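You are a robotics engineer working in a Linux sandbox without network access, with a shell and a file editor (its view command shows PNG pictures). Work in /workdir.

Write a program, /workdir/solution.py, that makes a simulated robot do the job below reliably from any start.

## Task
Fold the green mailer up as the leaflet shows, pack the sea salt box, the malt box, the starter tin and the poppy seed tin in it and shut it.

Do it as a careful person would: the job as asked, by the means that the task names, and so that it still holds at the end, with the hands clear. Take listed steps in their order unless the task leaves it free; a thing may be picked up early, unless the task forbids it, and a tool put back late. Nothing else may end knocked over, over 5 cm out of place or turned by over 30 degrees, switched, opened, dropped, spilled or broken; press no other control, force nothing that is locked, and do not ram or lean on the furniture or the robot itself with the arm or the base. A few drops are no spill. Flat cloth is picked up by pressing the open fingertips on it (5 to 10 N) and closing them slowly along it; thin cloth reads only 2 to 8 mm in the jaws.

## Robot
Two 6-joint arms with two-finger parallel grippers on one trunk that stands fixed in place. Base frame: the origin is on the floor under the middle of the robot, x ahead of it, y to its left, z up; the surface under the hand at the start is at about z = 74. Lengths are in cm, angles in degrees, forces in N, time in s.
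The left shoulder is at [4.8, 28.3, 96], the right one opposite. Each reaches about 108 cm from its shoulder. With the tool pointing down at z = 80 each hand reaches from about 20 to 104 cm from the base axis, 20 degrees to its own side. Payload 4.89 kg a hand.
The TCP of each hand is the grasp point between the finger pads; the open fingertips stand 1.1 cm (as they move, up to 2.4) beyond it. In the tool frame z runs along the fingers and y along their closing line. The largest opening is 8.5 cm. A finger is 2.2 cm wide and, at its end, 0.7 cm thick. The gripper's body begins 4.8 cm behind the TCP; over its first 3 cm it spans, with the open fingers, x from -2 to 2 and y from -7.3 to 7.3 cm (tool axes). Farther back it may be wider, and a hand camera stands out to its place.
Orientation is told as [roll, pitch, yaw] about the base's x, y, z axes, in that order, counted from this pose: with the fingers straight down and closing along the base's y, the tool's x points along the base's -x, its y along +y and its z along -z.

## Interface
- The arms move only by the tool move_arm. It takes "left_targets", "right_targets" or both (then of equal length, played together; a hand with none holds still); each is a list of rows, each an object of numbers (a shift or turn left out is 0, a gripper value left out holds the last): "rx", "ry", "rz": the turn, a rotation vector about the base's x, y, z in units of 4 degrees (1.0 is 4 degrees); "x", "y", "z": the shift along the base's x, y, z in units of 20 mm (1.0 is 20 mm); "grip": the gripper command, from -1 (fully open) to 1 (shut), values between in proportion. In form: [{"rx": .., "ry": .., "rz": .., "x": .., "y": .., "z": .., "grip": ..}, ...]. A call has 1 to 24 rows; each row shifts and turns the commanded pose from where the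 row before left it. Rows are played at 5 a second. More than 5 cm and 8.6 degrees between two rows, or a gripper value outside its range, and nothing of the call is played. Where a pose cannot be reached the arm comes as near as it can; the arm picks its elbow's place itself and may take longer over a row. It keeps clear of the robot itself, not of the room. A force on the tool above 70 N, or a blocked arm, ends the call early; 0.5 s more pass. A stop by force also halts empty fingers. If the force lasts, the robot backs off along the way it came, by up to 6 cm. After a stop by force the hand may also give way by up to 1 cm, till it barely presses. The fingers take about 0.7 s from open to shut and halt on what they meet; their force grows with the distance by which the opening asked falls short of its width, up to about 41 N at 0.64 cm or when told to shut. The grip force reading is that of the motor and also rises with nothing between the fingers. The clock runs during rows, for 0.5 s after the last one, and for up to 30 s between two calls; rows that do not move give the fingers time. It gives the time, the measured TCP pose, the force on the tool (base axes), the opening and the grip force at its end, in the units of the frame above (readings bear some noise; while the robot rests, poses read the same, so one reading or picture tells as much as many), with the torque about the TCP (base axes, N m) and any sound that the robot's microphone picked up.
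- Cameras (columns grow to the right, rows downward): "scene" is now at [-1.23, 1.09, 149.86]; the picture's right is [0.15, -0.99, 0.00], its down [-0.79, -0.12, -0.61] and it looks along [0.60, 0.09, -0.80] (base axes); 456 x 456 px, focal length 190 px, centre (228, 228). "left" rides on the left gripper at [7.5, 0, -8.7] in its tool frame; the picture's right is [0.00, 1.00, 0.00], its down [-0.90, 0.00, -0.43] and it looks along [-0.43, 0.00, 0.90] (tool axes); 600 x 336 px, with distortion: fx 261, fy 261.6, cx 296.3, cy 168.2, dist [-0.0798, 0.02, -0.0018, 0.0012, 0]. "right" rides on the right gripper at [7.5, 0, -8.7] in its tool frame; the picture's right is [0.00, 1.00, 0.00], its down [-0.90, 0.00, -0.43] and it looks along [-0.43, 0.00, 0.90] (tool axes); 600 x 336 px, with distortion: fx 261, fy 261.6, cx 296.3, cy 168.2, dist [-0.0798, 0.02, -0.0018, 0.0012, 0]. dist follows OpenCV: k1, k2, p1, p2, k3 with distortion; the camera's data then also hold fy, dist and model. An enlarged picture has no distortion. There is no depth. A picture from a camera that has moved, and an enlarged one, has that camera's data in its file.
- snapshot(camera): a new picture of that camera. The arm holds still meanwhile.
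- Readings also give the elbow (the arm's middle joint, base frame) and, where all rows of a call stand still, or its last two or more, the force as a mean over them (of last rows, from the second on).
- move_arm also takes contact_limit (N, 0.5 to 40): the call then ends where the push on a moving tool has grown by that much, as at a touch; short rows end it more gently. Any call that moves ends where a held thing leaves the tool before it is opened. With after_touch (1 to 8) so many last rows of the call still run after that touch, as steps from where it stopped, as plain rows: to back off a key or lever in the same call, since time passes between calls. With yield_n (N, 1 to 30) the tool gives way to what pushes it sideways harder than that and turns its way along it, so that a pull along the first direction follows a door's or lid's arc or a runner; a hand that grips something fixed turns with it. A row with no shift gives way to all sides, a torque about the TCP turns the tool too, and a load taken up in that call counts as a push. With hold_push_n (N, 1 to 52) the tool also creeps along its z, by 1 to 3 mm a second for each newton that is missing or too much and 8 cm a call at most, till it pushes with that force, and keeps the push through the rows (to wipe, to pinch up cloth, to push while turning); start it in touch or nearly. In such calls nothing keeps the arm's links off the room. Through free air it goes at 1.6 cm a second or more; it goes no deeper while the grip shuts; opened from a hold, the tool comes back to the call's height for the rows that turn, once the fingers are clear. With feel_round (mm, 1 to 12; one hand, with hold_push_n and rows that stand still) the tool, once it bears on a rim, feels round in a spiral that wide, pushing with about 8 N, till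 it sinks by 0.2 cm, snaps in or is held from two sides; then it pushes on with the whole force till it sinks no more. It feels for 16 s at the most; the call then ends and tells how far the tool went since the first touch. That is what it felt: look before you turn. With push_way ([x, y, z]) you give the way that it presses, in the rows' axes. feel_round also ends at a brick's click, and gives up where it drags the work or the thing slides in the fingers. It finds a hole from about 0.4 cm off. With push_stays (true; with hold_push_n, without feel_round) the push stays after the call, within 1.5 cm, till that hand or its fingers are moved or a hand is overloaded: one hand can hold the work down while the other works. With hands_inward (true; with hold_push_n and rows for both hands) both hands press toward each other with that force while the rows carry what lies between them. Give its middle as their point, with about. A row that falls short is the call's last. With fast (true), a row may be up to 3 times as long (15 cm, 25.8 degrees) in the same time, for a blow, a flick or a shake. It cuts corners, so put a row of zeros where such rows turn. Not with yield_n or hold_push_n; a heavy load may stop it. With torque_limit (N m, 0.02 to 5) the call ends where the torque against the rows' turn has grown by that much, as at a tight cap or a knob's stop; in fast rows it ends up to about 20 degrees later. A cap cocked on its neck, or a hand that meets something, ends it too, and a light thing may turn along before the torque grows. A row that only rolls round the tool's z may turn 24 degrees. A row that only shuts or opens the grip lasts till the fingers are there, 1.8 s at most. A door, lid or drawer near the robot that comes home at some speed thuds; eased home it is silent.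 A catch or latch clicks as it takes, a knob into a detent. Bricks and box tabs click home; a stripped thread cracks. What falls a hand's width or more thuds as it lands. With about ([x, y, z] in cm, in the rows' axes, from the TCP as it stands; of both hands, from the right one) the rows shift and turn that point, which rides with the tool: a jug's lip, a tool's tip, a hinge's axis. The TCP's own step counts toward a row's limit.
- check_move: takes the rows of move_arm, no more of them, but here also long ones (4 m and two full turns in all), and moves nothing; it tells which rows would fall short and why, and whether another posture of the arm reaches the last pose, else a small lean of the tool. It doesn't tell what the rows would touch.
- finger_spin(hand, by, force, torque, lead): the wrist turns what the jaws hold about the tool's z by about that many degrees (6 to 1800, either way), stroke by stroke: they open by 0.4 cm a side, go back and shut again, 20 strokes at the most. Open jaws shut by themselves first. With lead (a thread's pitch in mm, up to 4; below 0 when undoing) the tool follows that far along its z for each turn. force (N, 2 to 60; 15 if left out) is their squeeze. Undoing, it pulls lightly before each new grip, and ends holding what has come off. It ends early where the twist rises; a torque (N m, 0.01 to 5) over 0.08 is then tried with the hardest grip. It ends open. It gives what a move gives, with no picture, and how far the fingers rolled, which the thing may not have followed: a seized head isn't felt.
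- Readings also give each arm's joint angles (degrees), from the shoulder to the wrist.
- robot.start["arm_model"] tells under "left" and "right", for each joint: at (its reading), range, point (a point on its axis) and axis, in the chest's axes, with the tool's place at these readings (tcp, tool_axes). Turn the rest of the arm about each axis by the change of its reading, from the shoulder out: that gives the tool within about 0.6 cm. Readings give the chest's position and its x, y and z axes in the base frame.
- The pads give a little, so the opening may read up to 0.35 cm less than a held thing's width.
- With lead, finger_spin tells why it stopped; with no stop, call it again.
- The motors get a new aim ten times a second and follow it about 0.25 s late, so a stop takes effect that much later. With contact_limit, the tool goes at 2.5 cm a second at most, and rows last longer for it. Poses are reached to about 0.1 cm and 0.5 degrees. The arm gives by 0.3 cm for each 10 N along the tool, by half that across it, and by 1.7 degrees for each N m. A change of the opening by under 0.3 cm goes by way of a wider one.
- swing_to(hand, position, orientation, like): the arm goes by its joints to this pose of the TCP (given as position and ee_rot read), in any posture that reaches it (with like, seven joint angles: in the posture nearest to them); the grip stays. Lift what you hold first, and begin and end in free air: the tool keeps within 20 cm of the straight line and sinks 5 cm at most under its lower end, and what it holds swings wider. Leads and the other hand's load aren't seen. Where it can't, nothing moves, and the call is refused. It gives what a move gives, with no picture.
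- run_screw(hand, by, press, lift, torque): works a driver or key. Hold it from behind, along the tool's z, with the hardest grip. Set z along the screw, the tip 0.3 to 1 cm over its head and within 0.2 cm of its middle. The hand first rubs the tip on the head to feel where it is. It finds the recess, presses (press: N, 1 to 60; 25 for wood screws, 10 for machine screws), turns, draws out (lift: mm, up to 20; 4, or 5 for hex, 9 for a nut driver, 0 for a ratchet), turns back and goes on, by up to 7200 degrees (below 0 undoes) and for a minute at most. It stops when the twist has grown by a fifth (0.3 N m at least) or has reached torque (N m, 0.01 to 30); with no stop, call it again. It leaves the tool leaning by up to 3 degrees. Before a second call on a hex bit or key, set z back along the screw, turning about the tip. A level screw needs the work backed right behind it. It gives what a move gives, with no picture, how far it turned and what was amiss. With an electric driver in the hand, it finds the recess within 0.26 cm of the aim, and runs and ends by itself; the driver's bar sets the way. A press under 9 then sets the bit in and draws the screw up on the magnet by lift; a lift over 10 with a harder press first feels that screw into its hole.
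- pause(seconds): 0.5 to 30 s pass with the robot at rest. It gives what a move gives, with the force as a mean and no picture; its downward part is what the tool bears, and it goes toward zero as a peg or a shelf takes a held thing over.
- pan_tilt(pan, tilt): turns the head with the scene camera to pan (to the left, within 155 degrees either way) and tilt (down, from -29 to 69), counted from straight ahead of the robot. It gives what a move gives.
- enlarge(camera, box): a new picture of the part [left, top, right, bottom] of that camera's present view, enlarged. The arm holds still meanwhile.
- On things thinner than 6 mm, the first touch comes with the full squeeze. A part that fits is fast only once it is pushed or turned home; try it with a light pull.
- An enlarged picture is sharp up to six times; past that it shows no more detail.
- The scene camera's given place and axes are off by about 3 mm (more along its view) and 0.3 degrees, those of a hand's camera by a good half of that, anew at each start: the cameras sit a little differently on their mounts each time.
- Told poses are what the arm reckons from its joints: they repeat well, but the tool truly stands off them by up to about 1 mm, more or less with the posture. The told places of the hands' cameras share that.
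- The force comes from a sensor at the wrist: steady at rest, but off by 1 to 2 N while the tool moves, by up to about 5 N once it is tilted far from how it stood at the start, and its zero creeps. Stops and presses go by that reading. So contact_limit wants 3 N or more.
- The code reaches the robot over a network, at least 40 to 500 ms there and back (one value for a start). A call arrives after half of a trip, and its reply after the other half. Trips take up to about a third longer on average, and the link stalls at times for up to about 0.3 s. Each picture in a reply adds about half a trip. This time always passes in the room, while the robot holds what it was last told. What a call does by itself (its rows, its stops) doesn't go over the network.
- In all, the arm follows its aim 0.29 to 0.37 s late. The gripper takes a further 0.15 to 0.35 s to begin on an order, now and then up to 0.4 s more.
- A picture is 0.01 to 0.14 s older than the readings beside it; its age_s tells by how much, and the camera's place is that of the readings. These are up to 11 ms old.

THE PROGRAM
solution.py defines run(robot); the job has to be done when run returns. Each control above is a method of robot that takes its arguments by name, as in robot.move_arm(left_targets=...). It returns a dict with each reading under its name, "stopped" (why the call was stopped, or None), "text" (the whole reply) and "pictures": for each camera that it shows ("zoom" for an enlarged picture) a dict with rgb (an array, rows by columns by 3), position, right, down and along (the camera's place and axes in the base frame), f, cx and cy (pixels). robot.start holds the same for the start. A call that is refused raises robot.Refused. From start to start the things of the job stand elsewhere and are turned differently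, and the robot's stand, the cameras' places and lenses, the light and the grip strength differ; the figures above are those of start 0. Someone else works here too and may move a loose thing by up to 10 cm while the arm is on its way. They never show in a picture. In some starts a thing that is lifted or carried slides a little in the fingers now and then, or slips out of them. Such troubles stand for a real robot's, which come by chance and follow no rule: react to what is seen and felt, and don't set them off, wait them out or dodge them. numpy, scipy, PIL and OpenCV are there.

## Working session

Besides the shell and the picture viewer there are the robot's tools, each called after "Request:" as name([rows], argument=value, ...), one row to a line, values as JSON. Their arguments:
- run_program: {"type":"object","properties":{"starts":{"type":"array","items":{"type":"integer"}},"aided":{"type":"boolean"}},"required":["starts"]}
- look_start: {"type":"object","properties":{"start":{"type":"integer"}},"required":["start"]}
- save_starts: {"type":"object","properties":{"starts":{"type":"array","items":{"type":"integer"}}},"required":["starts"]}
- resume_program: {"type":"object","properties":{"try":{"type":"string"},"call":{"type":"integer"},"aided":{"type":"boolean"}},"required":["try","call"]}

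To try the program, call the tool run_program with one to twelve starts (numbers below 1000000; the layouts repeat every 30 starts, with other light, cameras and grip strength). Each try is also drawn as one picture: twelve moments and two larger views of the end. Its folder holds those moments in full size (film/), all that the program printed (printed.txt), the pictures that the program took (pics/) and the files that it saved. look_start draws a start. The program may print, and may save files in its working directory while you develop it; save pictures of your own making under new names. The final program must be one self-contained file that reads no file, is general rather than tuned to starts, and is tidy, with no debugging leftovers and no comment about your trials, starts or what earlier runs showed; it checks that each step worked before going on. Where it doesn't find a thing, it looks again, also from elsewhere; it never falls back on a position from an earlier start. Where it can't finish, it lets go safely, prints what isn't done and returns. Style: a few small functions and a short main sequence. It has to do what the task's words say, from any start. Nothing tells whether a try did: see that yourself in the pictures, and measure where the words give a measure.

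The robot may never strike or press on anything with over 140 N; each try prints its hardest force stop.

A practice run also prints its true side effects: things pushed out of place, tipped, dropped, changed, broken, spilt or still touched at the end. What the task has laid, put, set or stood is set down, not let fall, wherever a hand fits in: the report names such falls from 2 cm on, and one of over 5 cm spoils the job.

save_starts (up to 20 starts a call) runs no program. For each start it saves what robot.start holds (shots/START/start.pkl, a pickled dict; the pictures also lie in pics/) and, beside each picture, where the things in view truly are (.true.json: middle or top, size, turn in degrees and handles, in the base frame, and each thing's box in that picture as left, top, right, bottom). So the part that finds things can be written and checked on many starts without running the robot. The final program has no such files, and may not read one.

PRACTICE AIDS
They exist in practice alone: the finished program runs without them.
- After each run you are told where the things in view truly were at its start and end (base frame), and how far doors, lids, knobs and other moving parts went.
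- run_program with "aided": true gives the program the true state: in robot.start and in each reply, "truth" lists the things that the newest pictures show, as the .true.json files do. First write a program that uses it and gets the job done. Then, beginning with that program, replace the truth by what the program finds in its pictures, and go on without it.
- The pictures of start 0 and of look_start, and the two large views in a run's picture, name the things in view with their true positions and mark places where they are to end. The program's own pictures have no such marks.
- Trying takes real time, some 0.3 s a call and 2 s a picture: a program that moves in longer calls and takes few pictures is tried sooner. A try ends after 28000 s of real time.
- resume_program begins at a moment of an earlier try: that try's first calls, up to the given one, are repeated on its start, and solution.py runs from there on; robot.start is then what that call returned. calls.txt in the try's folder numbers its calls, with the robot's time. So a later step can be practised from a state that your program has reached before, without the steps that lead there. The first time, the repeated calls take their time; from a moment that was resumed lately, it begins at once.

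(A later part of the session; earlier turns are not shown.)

View /workdir/v/m.png

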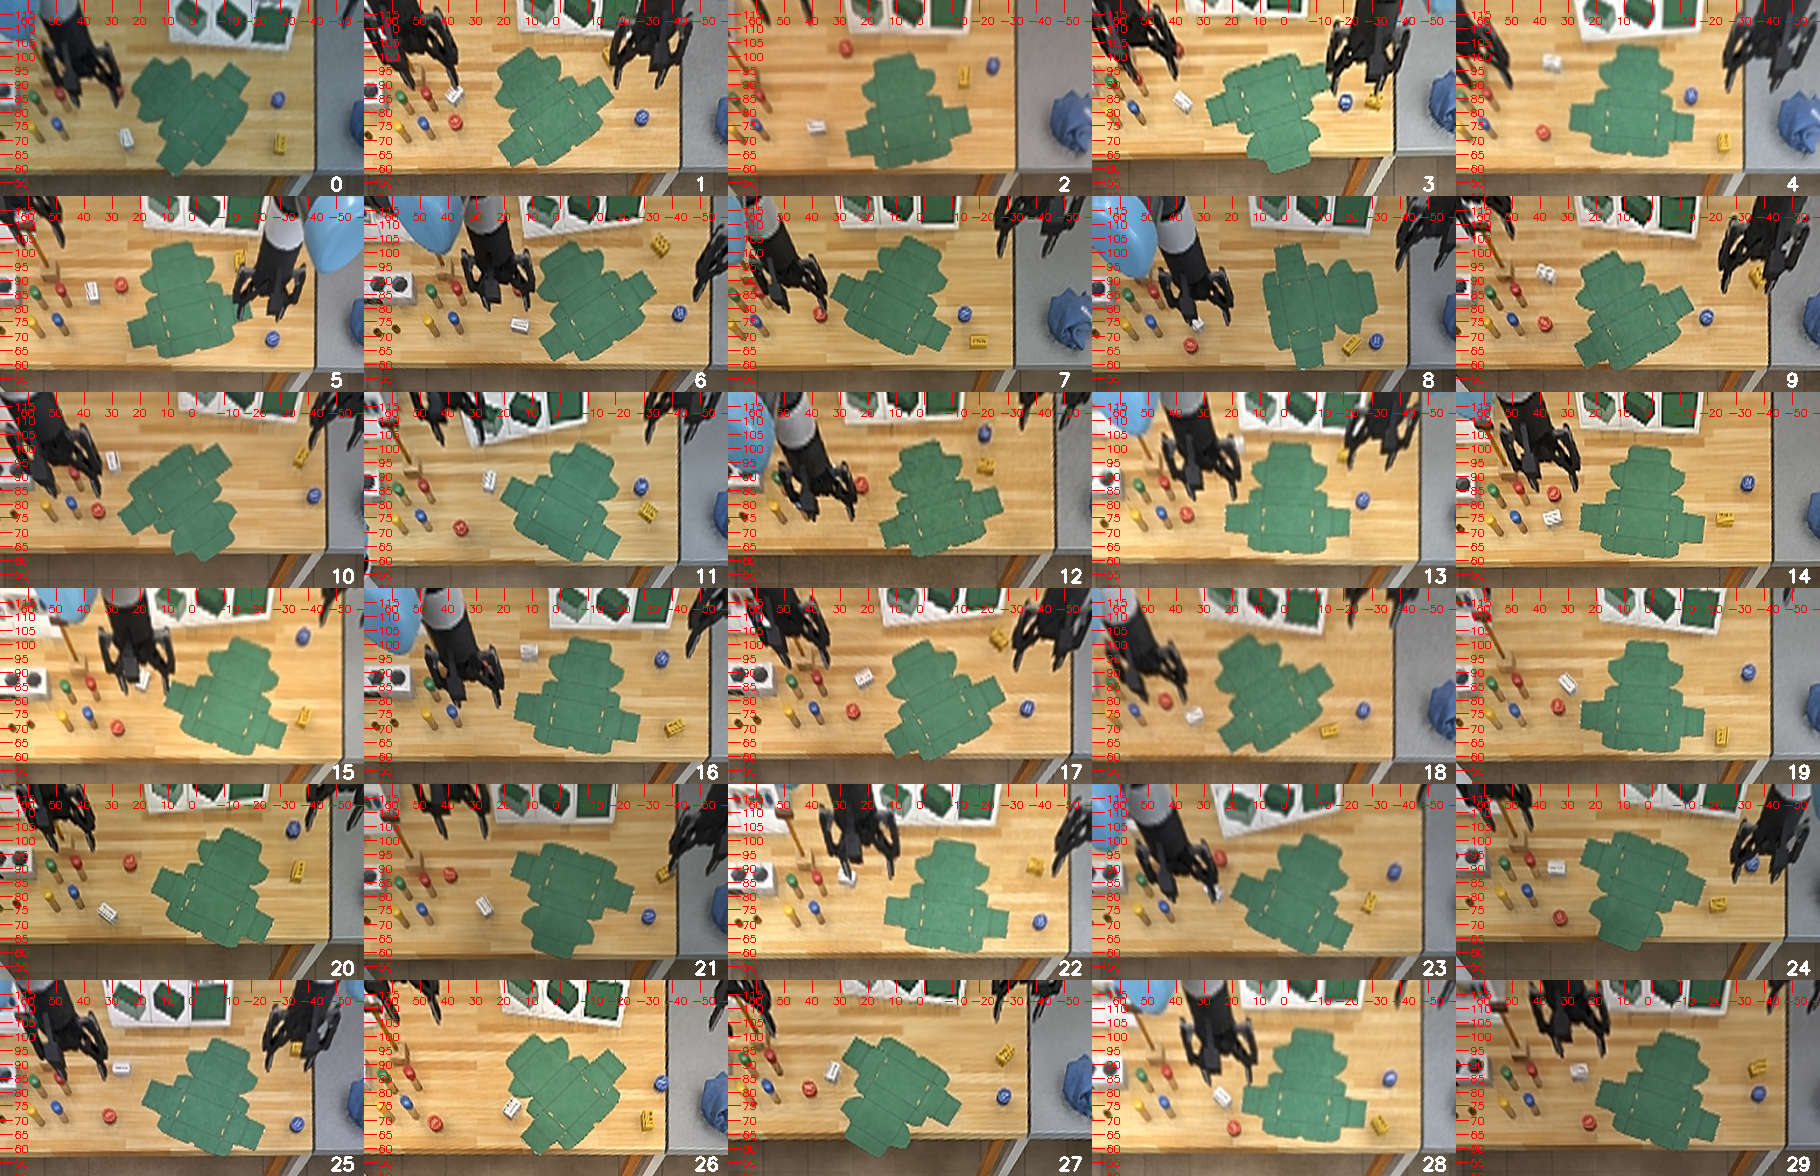

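```bash
cd /workdir && wc -l *.py
```

```text
   77 clr.py
   13 dev.py
   21 e1.py
   28 e2.py
   34 e3.py
   31 e4.py
   20 e5.py
   27 e6.py
   31 f1.py
   33 f2.py
   26 f3.py
   26 f4.py
   11 f5.py
   88 g1.py
   26 g2.py
   39 g3.py
   64 kin.py
   52 lib.py
    3 main.py
   14 montage.py
   13 ov.py
   13 rect.py
  232 solution.py
    4 t.py
   60 xl.py
  102 yl.py
 1088 total
```

```bash
cd /workdir && cat yl.py g1.py
```

```text
import re, numpy as np, cv2
from scipy.spatial.transform import Rotation as Rot
R0=np.diag([-1.,1,-1])
HANDS=('left','right')
TABLE=74.0
def rot(axis,deg):
    a=np.array({'x':(1,0,0),'y':(0,1,0),'z':(0,0,1)}[axis] if isinstance(axis,str) else axis,float)
    return Rot.from_rotvec(a/np.linalg.norm(a)*np.radians(deg)).as_matrix()
def rvec(R): return np.degrees(Rot.from_matrix(R).as_rotvec())
def rmat(v): return Rot.from_rotvec(np.radians(v)).as_matrix()
def wrap(a): return (a+180)%360-180
def cs(deg): return np.cos(np.radians(deg)),np.sin(np.radians(deg))
def vec(*a): return np.array(a,float)
def tool(cam=-90,lu=0,lv=0):
    """camera side toward azimuth cam; hand leaning lu degrees toward +u and lv toward +v"""
    R=rot('z',cam+180)@R0
    return rmat((-lv,lu,0))@R
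def reach(w):
    s=-0.105+w/11.4
    return 2.39+5.7*(np.sqrt(1-s*s)-0.9945)
def against(q,n,R,gap=0.15):
    n=np.array(n,float)
    return np.array(q,float)+n*(gap+1.1*abs(R[:,0]@n)+0.7*abs(R[:,1]@n))
class Bot:
    def __init__(s,robot):
        s.r=robot; s.last=robot.start; s.cmd={}; s.w={h:min(8.5,max(0,round(robot.start[h+'_width'],1))) for h in HANDS}
        s.things={}; s.carry=False; s.o=vec(0,0,TABLE); s.M=rot('z',-90); s.sync()
    def pose(s,h): return np.array(s.last[h+'_position'],float), Rot.from_euler('xyz',s.last[h+'_ee_rot'],degrees=True).as_matrix()@R0
    def sync(s,hs=HANDS):
        for h in hs: s.cmd[h]=s.pose(h)
    def force(s,h): return s.M.T@np.array(s.last[h+'_wrist_force'])
    def tip(s,h,cmd=True):
        p,R=s.cmd[h] if cmd else s.pose(h)
        return s.M.T@(p+R[:,2]*reach(s.w[h])-s.o)
    def ori(s,h): return s.M.T@s.cmd[h][1]
    def path(s,h,ways,step):
        p,R,w=s.tip(h),s.ori(h),s.w[h]; out=[]
        for way in ways:
            q,Q,x=(list(way)+[None,None])[:3] if isinstance(way,list) else (way,None,None)
            q=p if q is None else np.array(q,float); Q=R if Q is None else Q; x=w if x is None else x
            t=rvec(Q@R.T); n=int(max(1,np.ceil(max(np.linalg.norm(q-p)/step,np.linalg.norm(t)/min(8,4*step+2),abs(x-w)/2.5)-1e-6)))
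            out+=[(p+(q-p)*k/n,rmat(t*k/n)@R,w+(x-w)*k/n) for k in range(1,n+1)]
            p,R,w=q,Q,x
        return out
    def move(s,step=3.5,left=None,right=None,loose=False,**kw):
        paths={h:s.path(h,w,step) for h,w in (('left',left),('right',right)) if w}
        n=max(map(len,paths.values()))
        i=0
        while i<n:
            args={}
            for h,P in paths.items():
                rows=args[h+'_targets']=[]
                for k in range(i,min(n,i+24)):
                    q,Q,w=P[min(k,len(P)-1)]; Q=s.M@Q; q=s.o+s.M@q-Q[:,2]*reach(w); p,R=s.cmd[h]
                    row=dict(zip(('x','y','z','rx','ry','rz'),map(float,[*(q-p)/2,*rvec(Q@R.T)/4])))
                    if abs(w-s.w[h])>1e-6: row['grip']=float(np.clip(1-w/4.25,-1,1))
                    rows.append(row); s.cmd[h]=(q,Q); s.w[h]=w
            s.last=s.r.move_arm(**args,**kw)
            if s.last['stopped'] and 'left the tool' in s.last['stopped'] and not s.carry:
                s.sync(); i+=int(re.search(r'row (\d+)',s.last['stopped']).group(1))-1
                for h,P in paths.items(): s.w[h]=P[min(i,len(P)-1)][2]+1e-3
                continue
            i+=24
            if s.last['stopped']: s.sync(); break
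            if 'hold_push_n' not in kw and not loose and any(np.linalg.norm(s.pose(h)[0]-s.cmd[h][0])>1.0 for h in paths):
                s.st('SHORT'); print([l for l in s.last['text'].split('\n') if 'reach' in l]); raise SystemExit
            if 'hold_push_n' in kw: s.sync(paths)
        return s.last['stopped']
    def go(s,h,ways,step=3.5,**kw): return s.move(step,**{h:ways},**kw)
    def press(s,h,n):
        s.go(h,[s.tip(h)-(0,0,1.5)],0.3,contact_limit=4)
        s.go(h,[[None]]*5,hold_push_n=n,push_way=[0,0,-1],push_stays=True)
    def release(s,h):
        s.go(h,[s.tip(h)+(0,0,2.5),[None]],**{'loose':1}); s.sync([h])
    def back(s,h,d): return s.tip(h)-s.ori(h)[:,2]*d
    # development aids
    def st(s,tag,hs=HANDS):
        o=[f"{tag} t={s.last['clock']}"]
        f=lambda a,n:' '.join(f'{x:.{n}f}' for x in a)
        for h in hs:
            e=s.tip(h,False)-s.tip(h)
            o.append(f"{h[0]}: [{f(s.tip(h,False),2)}] F[{f(s.force(h),1)}] w{s.last[h+'_width']:.1f}"+(f" ERR[{f(e,2)}]" if np.linalg.norm(e)>0.4 else ''))
        if s.last['stopped'] and 'as much as was asked' not in s.last['stopped']: o.append('STOP '+str(s.last['stopped'])[:250])
        for l in s.last['text'].split('\n'):
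            if 'sound' in l or 'heard' in l or 'click' in l: o.append(l)
        print(' | '.join(o))
    def look(s,tag,cams=('scene',),frame=False):
        seen={}
        for c in cams:
            if c=='scene':
                if not hasattr(s,'sc'): s.sc=(s.r.start.get('pictures') or {}).get('scene') or s.r.snapshot(camera='scene')['pictures']['scene']
                P=s.sc
                d=(s.o+s.M@[0,2,5] if s.things else vec(78,0,76))-P['position']; z=d@P['along']; x=P['cx']+P['f']*(d@P['right'])/z; y=P['cy']+P['f']*(d@P['down'])/z; w=P['f']*24/z
                r=s.r.enlarge(camera='scene',box=[int(x-w),int(y-w),int(x+w),int(y+w)])
            else: r=s.r.snapshot(camera=c)
            seen.update({t['name'].replace('green mailer ',''):t for t in r.get('truth',[])})
        s.things.update(seen)
        ab=lambda n:''.join(w[0] for w in n.split()).upper() if n not in('lid',) else 'LID'
        m=s.things['green mailer']
        print(f"  LOOK {tag}: {m['centre'] if frame else np.round(s.M.T@(np.array(m['centre'])-s.o),1)} yaw {m['yaw']} tilt {m['tilt']} ",' '.join(f"{ab(n)}={t['now']:.0f}" for n,t in sorted(seen.items()) if 'now' in t and abs(t['now'])>1.5))
        if not frame and np.linalg.norm((np.array(m['centre'])-s.o)[:2])>1.5: raise SystemExit
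        if frame: s.M=rot('z',m['yaw']); s.o=vec(*m['centre'][:2],TABLE)
ip=np.interp
def sides(s): return ('right','left') if s>0 else ('left','right')
def bpt(a,r=19.0,u=5.8):
    R=tool(ip(a,(10,90),(-90,0)),ip(a,(20,70,120,160),(54,48,15,10)),ip(a,(20,90,120,160),(0,12,15,5)))
    c,s=cs(a); return [against((u,5.4+r*c,0.15+r*s),(0,s,-c),R),R]
def back_wall(b):
    pt=bpt
    R=pt(0)[1]
    b.move(left=[[(-3,-11.2,6),tool(-90,-10,0),0],(-3,-11.2,1)],right=[[(14,23.7,8),R,0],(11,23.7,2.4)])
    b.go('left',[against((-3,-11.2,-0.5),(0,0,1),b.ori('left'),0)],0.3); b.look('seesaw')
    b.go('right',[(5.8,23.7,2.4)],2)
    b.go('left',[(-3,-11.2,1),(-3,-11,5),[(-1,-0.5,6),tool(-90,0,-38),8],(-1,-0.5,2.6)],2)
    b.press('left',14); b.look('held')
    b.go('right',[pt(a) for a in range(15,116,5)],2); b.look(115)
    b.go('right',[pt(a) for a in range(105,44,-10)],2); b.look('rel')
    b.release('left')
    b.go('left',[[(-17.5,0,4),tool(180,-30,0),6.5],(-17.5,0,1.9)]); b.press('left',18); b.look('side hold',frame=True)
    b.go('right',[pt(a,u=ip(a,(100,120),(5.8,0))) for a in range(45,126,5)]+[pt(122,5.2,0),pt(135,5.2,0)],2); b.look(135,('left','right'))
    b.go('right',[pt(a,5.2,0) for a in range(140,171,5)],0.25,contact_limit=8); b.st('touch'); b.look('touch',('left','right'))
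    crease_back(b,pt)
def crease_back(b,pt):
    b.go('right',[b.tip('right')+(0,-0.5,-1.3)],0.25,loose=True)
    for k in range(12):
        _,v,z=b.tip('right',False); a=np.degrees(np.arctan2(z-0.15,v-5.3)+np.arcsin(0.46/np.hypot(z-0.15,v-5.3)))
        print(f'{a:.1f}:{np.linalg.norm(b.force("right")):.0f}N',end=' ')
        if a>158: break
        b.go('right',[b.tip('right')+(0,-0.1,-0.28),[None]],0.15,loose=True)
    b.st('crease'); b.look('crease',('left','right'))
    b.go('right',[pt(a,5.2,0) for a in range(150,119,-10)]+[pt(120,19,0),pt(100),pt(85),pt(70)],2); b.look('rel')
    b.go('right',[b.tip('right')+(14,0,0)])
def front_wall(b):
    def pt(a,r=4.8):
        R=tool(-90,10,ip(a,(60,120),(-30,-15)))
        c,s=cs(a); return [vec(5,-5.4-r*c-0.15*s,0.15+r*s-0.15*c)+R[:,0]*1.1,R]
    b.release('left')
    b.move(left=[(-17,-2,6),[(-15,-3,6),tool(-90,-25,-16),0],(-4,-2,4),(-4,0.8,1.9)],right=[(21,-5,12),[(5,-15,6),pt(0)[1]],(5,-15,-2)])
    b.press('left',16)
    b.go('right',[pt(-20,5)]+[pt(a) for a in range(-10,111,10)]+[pt(112)],1.5); b.look(112)
    b.go('right',[pt(a) for a in range(105,44,-10)],1.5)
    b.go('right',[b.tip('right')+(0,-2,4),(9,-8,12)])
    pinch_front(b,1); b.release('left')
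    b.go('left',[b.tip('left')+(0,-1,0),b.back('left',9)+(-3,-1,0),(-22,-2,12)])
    b.go('right',[b.tip('right')+(0,6,0)],1); b.look('shift',frame=True)
def pinch_front(b,s):
    h=sides(s)[0]; R=tool(90-90*s,10*s,0)
    b.go(h,[[(6.3*s,-6.4,11),R,6.5],(5*s,-6.4,3.6)])
    b.go(h,[[(5*s,-5.4,3.6),R,1.5],[None,None,0],[None],[None],[None]],0.4); b.st('pinch')
def ear(b,s,e):
    h=sides(s)[0]
    def pt(a):
        c,n=cs(a); r=3.7 if e>0 else 3.4
        R=tool(-90,s*ip(a,(130,165),(50,43)),ip(a,(0,60,110,165),(10,-10,-12,-28))) if e>0 else tool(-90,50*s,ip(a,(0,70,130,165),(-10,0,0,8)))
        return [against((s*(9+r*c),e*(5.4-r*n),2.1),(s*n,e*c,0),R),R,0]
    a0=-40 if e>0 else -10
    q,R,_=pt(a0)
    b.go(h,[[q+(6*s,3*e,5),R,0],q+(2*s,2.5*e,0),q+(0,1.5*e,0)])
    b.go(h,[pt(a) for a in range(a0,161,10)]+[pt(165)],1.5); b.look('ear')
    b.go(h,[pt(a) for a in range(155,64,-15)],1.5)
    b.go(h,[b.tip(h)+(7*s,0,3)]); b.look('rel')
def jaws(s,inner,outer,lv=-10):
    (a,y),(c,z)=inner,outer
    R=rot('x',-lv)@tool(-90,s*np.degrees(np.arctan2(y-z,c-a)))
    return [vec(s*(a+c)/2,0,(y+z)/2),R,np.hypot(c-a,y-z)-0.7]
def cpt(s,a):
    c,n=cs(a); R=tool(-90,s*ip(a,(0,90),(45,40)),ip(a,(30,90),(0,-10)))
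    return [against((s*(9.33+11.2*c),0,0.15+11.2*n),(s*n,0,-c),R),R,0]
def side_up(b,s,pivot=22,tilt=7):
    h,g=sides(s); R=tool(-90,45*s,0)
    q,Q=b.tip(g),b.ori(g); T=rot('y',-tilt*s); p=vec(-pivot*s,0,0)
    b.move(1.5,**{g:[[p+T@(q-p),T@Q]],h:[[(27*s,0,6),R,0]]})
    b.go(h,[(26*s,0,1.0),(20.5*s,0,1.0)],1.5)
    b.go(g,[[q,Q]],0.7)
    b.go(h,[cpt(s,a) for a in (10,20,30,40,50,60,70,80,90,95)],2); b.look(95)
def roll(b,s):
    h,g=sides(s)
    for tag,i,o in ((30,(7.3,11.15),(11.3,7.8)),(60,(5.3,9.55),(10.0,5.5)),(90,(4.3,7.05),(9.85,4.2)),(120,(4.5,4.5),(9.85,2.9)),(150,(5.9,2.45),(9.85,2.1)),(170,(7.4,2.0),(9.85,2.0)),(180,(8.15,2.0),(9.85,2.0))):
        b.go(h,[jaws(s,i,o),[None]],0.6)
        if tag>140: b.look(tag)
    b.go(h,[[None,None,0],[None],[None],[None]]); b.st('shut'); b.look('shut',('scene',h))
    b.go(h,[[None,None,3],[None],[None]],loose=True); b.look('open')
    b.go(h,[b.back(h,7),[None,None,0],(8.9*s,-0.5,7.5)])
    b.go(h,[(8.9*s,-0.5,5.5)],0.2,contact_limit=12); b.st('top'); b.look('top')
    b.go(h,[(8.9*s,-0.5,8.5)])
def unpinch(b,h):
    b.go(h,[[None,None,3],[None],[None]]); b.go(h,[b.back(h,7)])
def pinch_side(b,s):
    h=sides(s)[0]; R=tool(-90,0,-10)
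    b.go(h,[[(9*s,-1,8.5),R,3],(9*s,0,3.5)]); b.go(h,[[None,None,0],[None],[None],[None]])
```

```bash
cd /workdir && cat g2.py g3.py main.py clr.py dev.py mk.sh
```

```text
ITEMS=(('sea salt box',-1,3.8,(-2.5,0.4,0.3)),('malt box',1,3.8,(2.5,0.4,0.3)),('starter tin',-1,4.9,(-3.2,0.4,2.2)),('poppy seed tin',1,4.9,(3.2,0.4,2.2)))
def grab(b,h,p,R,w,name):
    for k in range(4):
        b.go(h,[[p+(0,-2,8),R,w+2.5],p-R[:,2]*4])
        t=[t for t in b.r.snapshot(camera=h)['truth'] if t['name']==name][0]; q=b.M.T@(np.array(t['centre'])-b.o); q[2]=0.55
        if np.linalg.norm(q-p)<0.5: break
        print('moved',name,np.round(q-p,1)); p=q
    b.go(h,[q],1,contact_limit=6); b.go(h,[[None,None,0],[None],[None]]); b.st('grip',(h,))
def drop(b,h,g,w):
    b.go(h,[g-(0,0,0.6)],0.3,contact_limit=4); b.st('set',(h,))
    b.go(h,[[None,None,w+0.6],[None],[None]]); b.go(h,[b.back(h,9)])
def pack(b,k=0):
    T={t['name']:t for t in b.r.snapshot(camera='scene')['truth']}
    for name,s,w,goal in ITEMS[k:]:
        h=sides(s)[0]; t=T[name]; p=b.M.T@(np.array(t['centre'])-b.o); p[2]=0.55
        cam=-90 if s>0 else -10
        if 'box' in name:
            yaw=t['yaw']-np.degrees(np.arctan2(b.M[1,0],b.M[0,0]))
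            cam=(yaw+90)%180-180; grab(b,h,p,rot('z',cam+90)@tool(-90,0,-20),5.8,name)
            q=vec(23*s,14,0.55); b.go(h,[b.tip(h)+(0,-2,4),[q+(0,0,4),rot('z',45*s)@tool(-90,0,-20)],q+(0,0,1)]); drop(b,h,q,5.8)
            p=q; cam=-90-45*s
        P=tool(-90,0,-8); R=rot('z',cam+90)@P
        grab(b,h,p,R,w,name)
        g=vec(*goal)+(0,0,0.55)
        b.go(h,[b.tip(h)+(2*s,-2,6),[(23*s,-3,11.5),P],[(g[0],g[1]-1.6,11.5),P],g+(0,-0.15,1.0)])
        drop(b,h,g,w); b.go(h,[(22*s,-6,16)]); b.look('packed')
def lidf(L=-5):
    """axes (u, n toward the inside, t along the lid) and hinge point of the lid leaning L forward"""
    c,n=cs(L); return np.array([[1,0,0],[0,-c,-n],[0,-n,c]]).T,vec(0,5.95,6.22)
def lidpose(s,u,front,back,t,lean=54,L=-5):
    A,p=lidf(L); return [p+A@(s*u,(front+back)/2,t),rot('x',L)@tool(90-90*s,lean*s,0),max(0,front-back)]
def wpt(s,a):
    r=ip(a,(100,170),(3.6,2.8)); c,n=cs(a); f=r*n-0.2*c-ip(a,(80,100),(0.7,0))
    return lidpose(s,8.2+r*c+ip(a,(0,60),(0,0.75))+0.15*n,f,ip(a,(40,75,120,160),(min(f,1.5),-1,-0.8,-0.15)),5.7)
def hold_lid(b,s):
    h=sides(s)[0]
    b.go(h,[[(24*s,2,22),*lidpose(s,0,2.5,-2.5,0,45)[1:]],lidpose(s,13,2.5,-2.5,14.5,45),lidpose(s,5.2,2.5,-2.5,6.8,45)])
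    b.go(h,[[None,None,0],[None],[None]]); b.st('lid')
def wing(b,s,top=170):
    h=sides(s)[0]; q,R,_=wpt(s,-10)
    b.go(h,[[q+(7*s,0,4),R,0],q+(4*s,2,2),q+(0,1.5,0)])
    b.go(h,[wpt(s,a) for a in range(-10,top+1,10)],1.2)
    if top==170: b.go(h,[[None,None,0],[None],[None]])
    b.st('wing'); b.look('wing')
def leave(b,s,top=170):
    h=sides(s)[0]
    b.go(h,[wpt(s,a) for a in range(top,74,-10)],1.2); b.go(h,[b.back(h,6)]); b.look('left')
def fpt(L,phi,r):
    A,p=lidf(L); c,n=cs(L+phi); R=tool(-90,-25,ip(L+phi,(50,160),(-5,-35)))
    return [against(p+A@(4.5,0,10.45)+r*vec(0,-n,c),(0,c,n),R),R,0]
def tpt(L,t=8.5):
    A,p=lidf(L); R=tool(-90,-25,-5)
    return [against(p+A@(-1,0,t),-A[:,1],R),R,0]
def shut(b):
    hold=lambda L:lidpose(1,6.2,0.55,-0.15,5.7,54,L)[:2]
    b.go('right',[hold(L) for L in range(0,51,10)],1); b.st('tilt'); b.look('tilt')
    q,R,_=fpt(50,-10,3.8)
    b.go('left',[[(-20,-2,22),R,0],q+(0,1,3),q])
    b.go('left',[fpt(50,a,ip(a,(60,104),(3.8,3.0))) for a in (*range(0,121,10),125)],1); b.st('flap'); b.look('flap')
    b.move(1,left=[fpt(L,125,3) for L in (53,56,59,62,65)],right=[hold(L) for L in (53,56,59,62,65)]); b.st('in'); b.look('in')
    b.go('left',[b.tip('left')+(0,-2.5,1),b.tip('left')+(0,-2,5.5),tpt(52),tpt(64)],1.5); b.look('top')
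    b.go('right',[[None,None,1.6],[None],[None]]); b.go('right',[b.back('right',9)],1.5); b.look('out')
    b.go('left',[tpt(L) for L in range(66,91,3)],1); b.st('90'); b.look('90')
    b.go('left',[b.tip('left')-(0,0,1.5)],0.2,contact_limit=6); b.st('press'); b.look('press')
    b.go('left',[b.tip('left')+(0,0,5)],0.5); b.go('left',[(-20,-2,16)]); b.st('end'); b.look('end')
def run(robot):
    b=Bot(robot); b.o=vec(73.3,0.4,74); b.M=rot('z',-88); b.w['right']=0; b.things={'x':1}
    shut(b)
import numpy as np, cv2
from yl import *
def mir(P): return [(-u,v) for u,v in P]
def sym(P): return P+mir(P)[::-1]
PAN={'base':(None,None,None,sym([(9.33,-5.4),(9.33,5.4)])),
 'FW':('base',(0,-5.4),(-1,0),sym([(9.1,-5.4),(9.1,-11.5)])),
 'BW':('base',(0,5.4),(1,0),sym([(9.1,5.4),(9.1,11.5)])),
 'LID':('BW',(0,11.5),(1,0),sym([(8.2,11.5),(8.2,21.95)])),
 'TF':('LID',(0,21.95),(1,0),sym([(7.7,21.95),(7.7,25.5),(7.1,26.9),(5.7,27.5)]))}
for s,k in ((1,'R'),(-1,'L')):
    f=(lambda P:P) if s>0 else mir
    ear=[(9,5.7),(14,5.7),(14,9.8),(11.7,11.2),(9,11.3)]
    PAN[k+'BE']=('BW',(9*s,0),(0,-s),f(ear)); PAN[k+'FE']=('FW',(9*s,0),(0,-s),f([(u,-v) for u,v in ear]))
    PAN[k+'LW']=('LID',(8.2*s,0),(0,-s),f([(8.2,11.8),(9,11.85),(10,12.2),(11,13),(12,14.1),(13.4,16.2),(13.4,19.7),(8.2,21.4)]))
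    PAN[k+'OW']=('base',(9.33*s,0),(0,-s),f([(9.33,-5.55),(15.42,-5.55),(15.42,5.55),(9.33,5.55)]))
    PAN[k+'WT']=(k+'OW',(15.42*s,0),(0,-s),f([(15.42,-5.55),(16.1,-5.55),(16.1,5.55),(15.42,5.55)]))
    PAN[k+'IW']=(k+'WT',(16.1*s,0),(0,-s),f([(16.1,-5.1),(22.2,-4.85),(22.2,4.85),(16.1,5.1)]))
def samples(P,s=0.3):
    P=np.array(P,np.float32); out=[]
    for a,b in zip(P,np.roll(P,-1,0)): out+=list(np.linspace(a,b,int(np.linalg.norm(b-a)/0.15)+2))
    for u in np.arange(P[:,0].min(),P[:,0].max(),s):
        for v in np.arange(P[:,1].min(),P[:,1].max(),s):
            if cv2.pointPolygonTest(P,(float(u),float(v)),False)>0: out.append((u,v))
    return np.c_[np.array(out),np.full(len(out),0.15)]
PTS={k:samples(v[3]) for k,v in PAN.items()}
def frames(A):
    T={}
    for k,(par,p,ax,_) in PAN.items():
        if par is None: T[k]=(np.eye(3),np.zeros(3)); continue
        R=rot((*ax,0),A.get(k,0)); p=vec(*p,0.15); Q,t=T[par]; T[k]=(Q@R,Q@(p-R@p)+t)
    return T
def parts(w):
    e=2.39-reach(w); B=[]; h=w/2
    for s in (1,-1):
        def add(n,x,y0,y1,d0,d1): B.append((n,vec(-x,min(s*y0,s*y1),-d1),vec(x,max(s*y0,s*y1),-d0)))
        add('pad'+'+-'[s<0],1.1,h,h+0.7,0,0.6); add('fing'+'+-'[s<0],1.1,h,h+1.25,0.6,4)
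        for d in np.arange(3.8,10.5,0.5):
            add('link'+'+-'[s<0],1.6 if d<6 else 1.9,np.interp(d,(4,7.2-e),(h,min(h,1.5))) if d<7.2-e else 0,np.interp(d+0.25,(4.2,8.7-e),(2.6+h,6.1+h/4.25)),d,d+0.5)
    B+=[('block',vec(-5,-1.8,-14.4+e),vec(-3,1.8,-10.4+e)),('cam',vec(6,-1.3,-13.6+e),vec(9.3,1.3,-10.1+e)),('stalk',vec(3,-0.6,-15+e),vec(8,0.6,-12.5+e))]
    return B,[('body',3.7,10.5-e,21-e),('wrist',5,21-e,33-e)]
def dist(P,pose):
    q,R,w=pose; L=(P-q)@R; B,C=parts(w); out={}
    for n,lo,hi in B:
        d=np.maximum(lo-L,L-hi); v=(np.linalg.norm(np.maximum(d,0),axis=1)+np.minimum(d.max(1),0)).min(); out[n]=min(out.get(n,99),v)
    for n,r,d0,d1 in C:
        d=np.c_[np.hypot(L[:,0],L[:,1])-r,np.maximum(L[:,2]+d0,-d1-L[:,2])]; out[n]=(np.linalg.norm(np.maximum(d,0),axis=1)+np.minimum(d.max(1),0)).min()
    return out
def hull(pose):
    q,R,w=pose; B,C=parts(w); P=[]
    for n,lo,hi in B: P+=[(n,(x,y,z)) for x in (lo[0],hi[0]) for y in (lo[1],hi[1]) for z in (lo[2],hi[2])]
    for n,r,d0,d1 in C: P+=[(n,(r*cs(a)[0],r*cs(a)[1],-d)) for a in range(0,360,30) for d in np.linspace(d0,d1,5)]
    return [n for n,_ in P],np.array([p for _,p in P])@R.T+q
def chk(tag,A,lim=1.0,**hands):
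    T=frames(A); o=[]; hands={h:(np.array(p[0],float),p[1],p[2] if len(p)>2 and p[2] else 0) for h,p in hands.items()}
    for h,pose in hands.items():
        for k,(R,t) in T.items():
            d=dist(PTS[k]@R.T+t,pose); near=sorted((v-0.15,n) for n,v in d.items() if v-0.15<lim)
            tips=[x for x in near if x[1][:3] in('pad','fin')][:1]; rest=[x for x in near if x[1][:3] not in('pad','fin')][:1]
            o+=[f"{h}.{n}~{k} {v:.1f}" for v,n in tips+rest]
        n,P=hull(pose); z=[(p[2],m) for m,p in zip(n,P) if m[:3] not in('pad','fin')]
        if min(z)[0]<2.3: o.append(f"{h}.{min(z)[1]} z={min(z)[0]:.1f}")
    if len(hands)==2:
        a,b=hands.values(); d=dist(hull(a)[1],b); m=min(d,key=d.get)
        if d[m]<4: o.append(f"hands {m} {d[m]:.1f}")
    print(tag,'|',', '.join(o))
def clear(A,pose,skip=(),other=None):
    """least clearance (and its name) of a hand pose; pads/fingers may touch the panels in skip"""
    T=frames(A); best=(99,''); pose=(np.array(pose[0],float),pose[1],pose[2] if len(pose)>2 and pose[2] else 0)
    for k,(R,t) in T.items():
        P=(PTS[k]@R.T+t)
        for n,v in dist(P,pose).items():
            if k in skip and n[:3] in('pad','fin'): continue
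            best=min(best,(v-0.15,n+'~'+k))
    n,P=hull(pose); best=min(best,min((p[2],m+'~table') for m,p in zip(n,P) if m[:3] not in('pad','fin')))
    if other is not None:
        d=dist(hull(other)[1],pose); m=min(d,key=d.get); best=min(best,(d[m]-1,'hand'))
    return best
import json, cv2, numpy as np, glob
def load(path):
    d=json.load(open(path.replace('.png','.json')))
    p={k:(np.array(v,float) if isinstance(v,list) else v) for k,v in d.items()}
    p['rgb']=cv2.imread(path)[:,:,::-1].copy()
    return p
def project(p,P):
    d=np.asarray(P,float)-p['position']
    z=d@p['along']; x=d@p['right']/z; y=d@p['down']/z
    if p.get('dist') is not None:
        k1,k2,p1,p2,k3=p['dist']; r2=x*x+y*y; g=1+k1*r2+k2*r2*r2+k3*r2**3
        x,y=x*g+2*p1*x*y+p2*(r2+2*x*x), y*g+p1*(r2+2*y*y)+2*p2*x*y
    return np.stack([p['cx']+p['f']*x,p['cy']+p.get('fy',p['f'])*y],-1),z
#!/bin/sh
cat "$@" > solution.py
```

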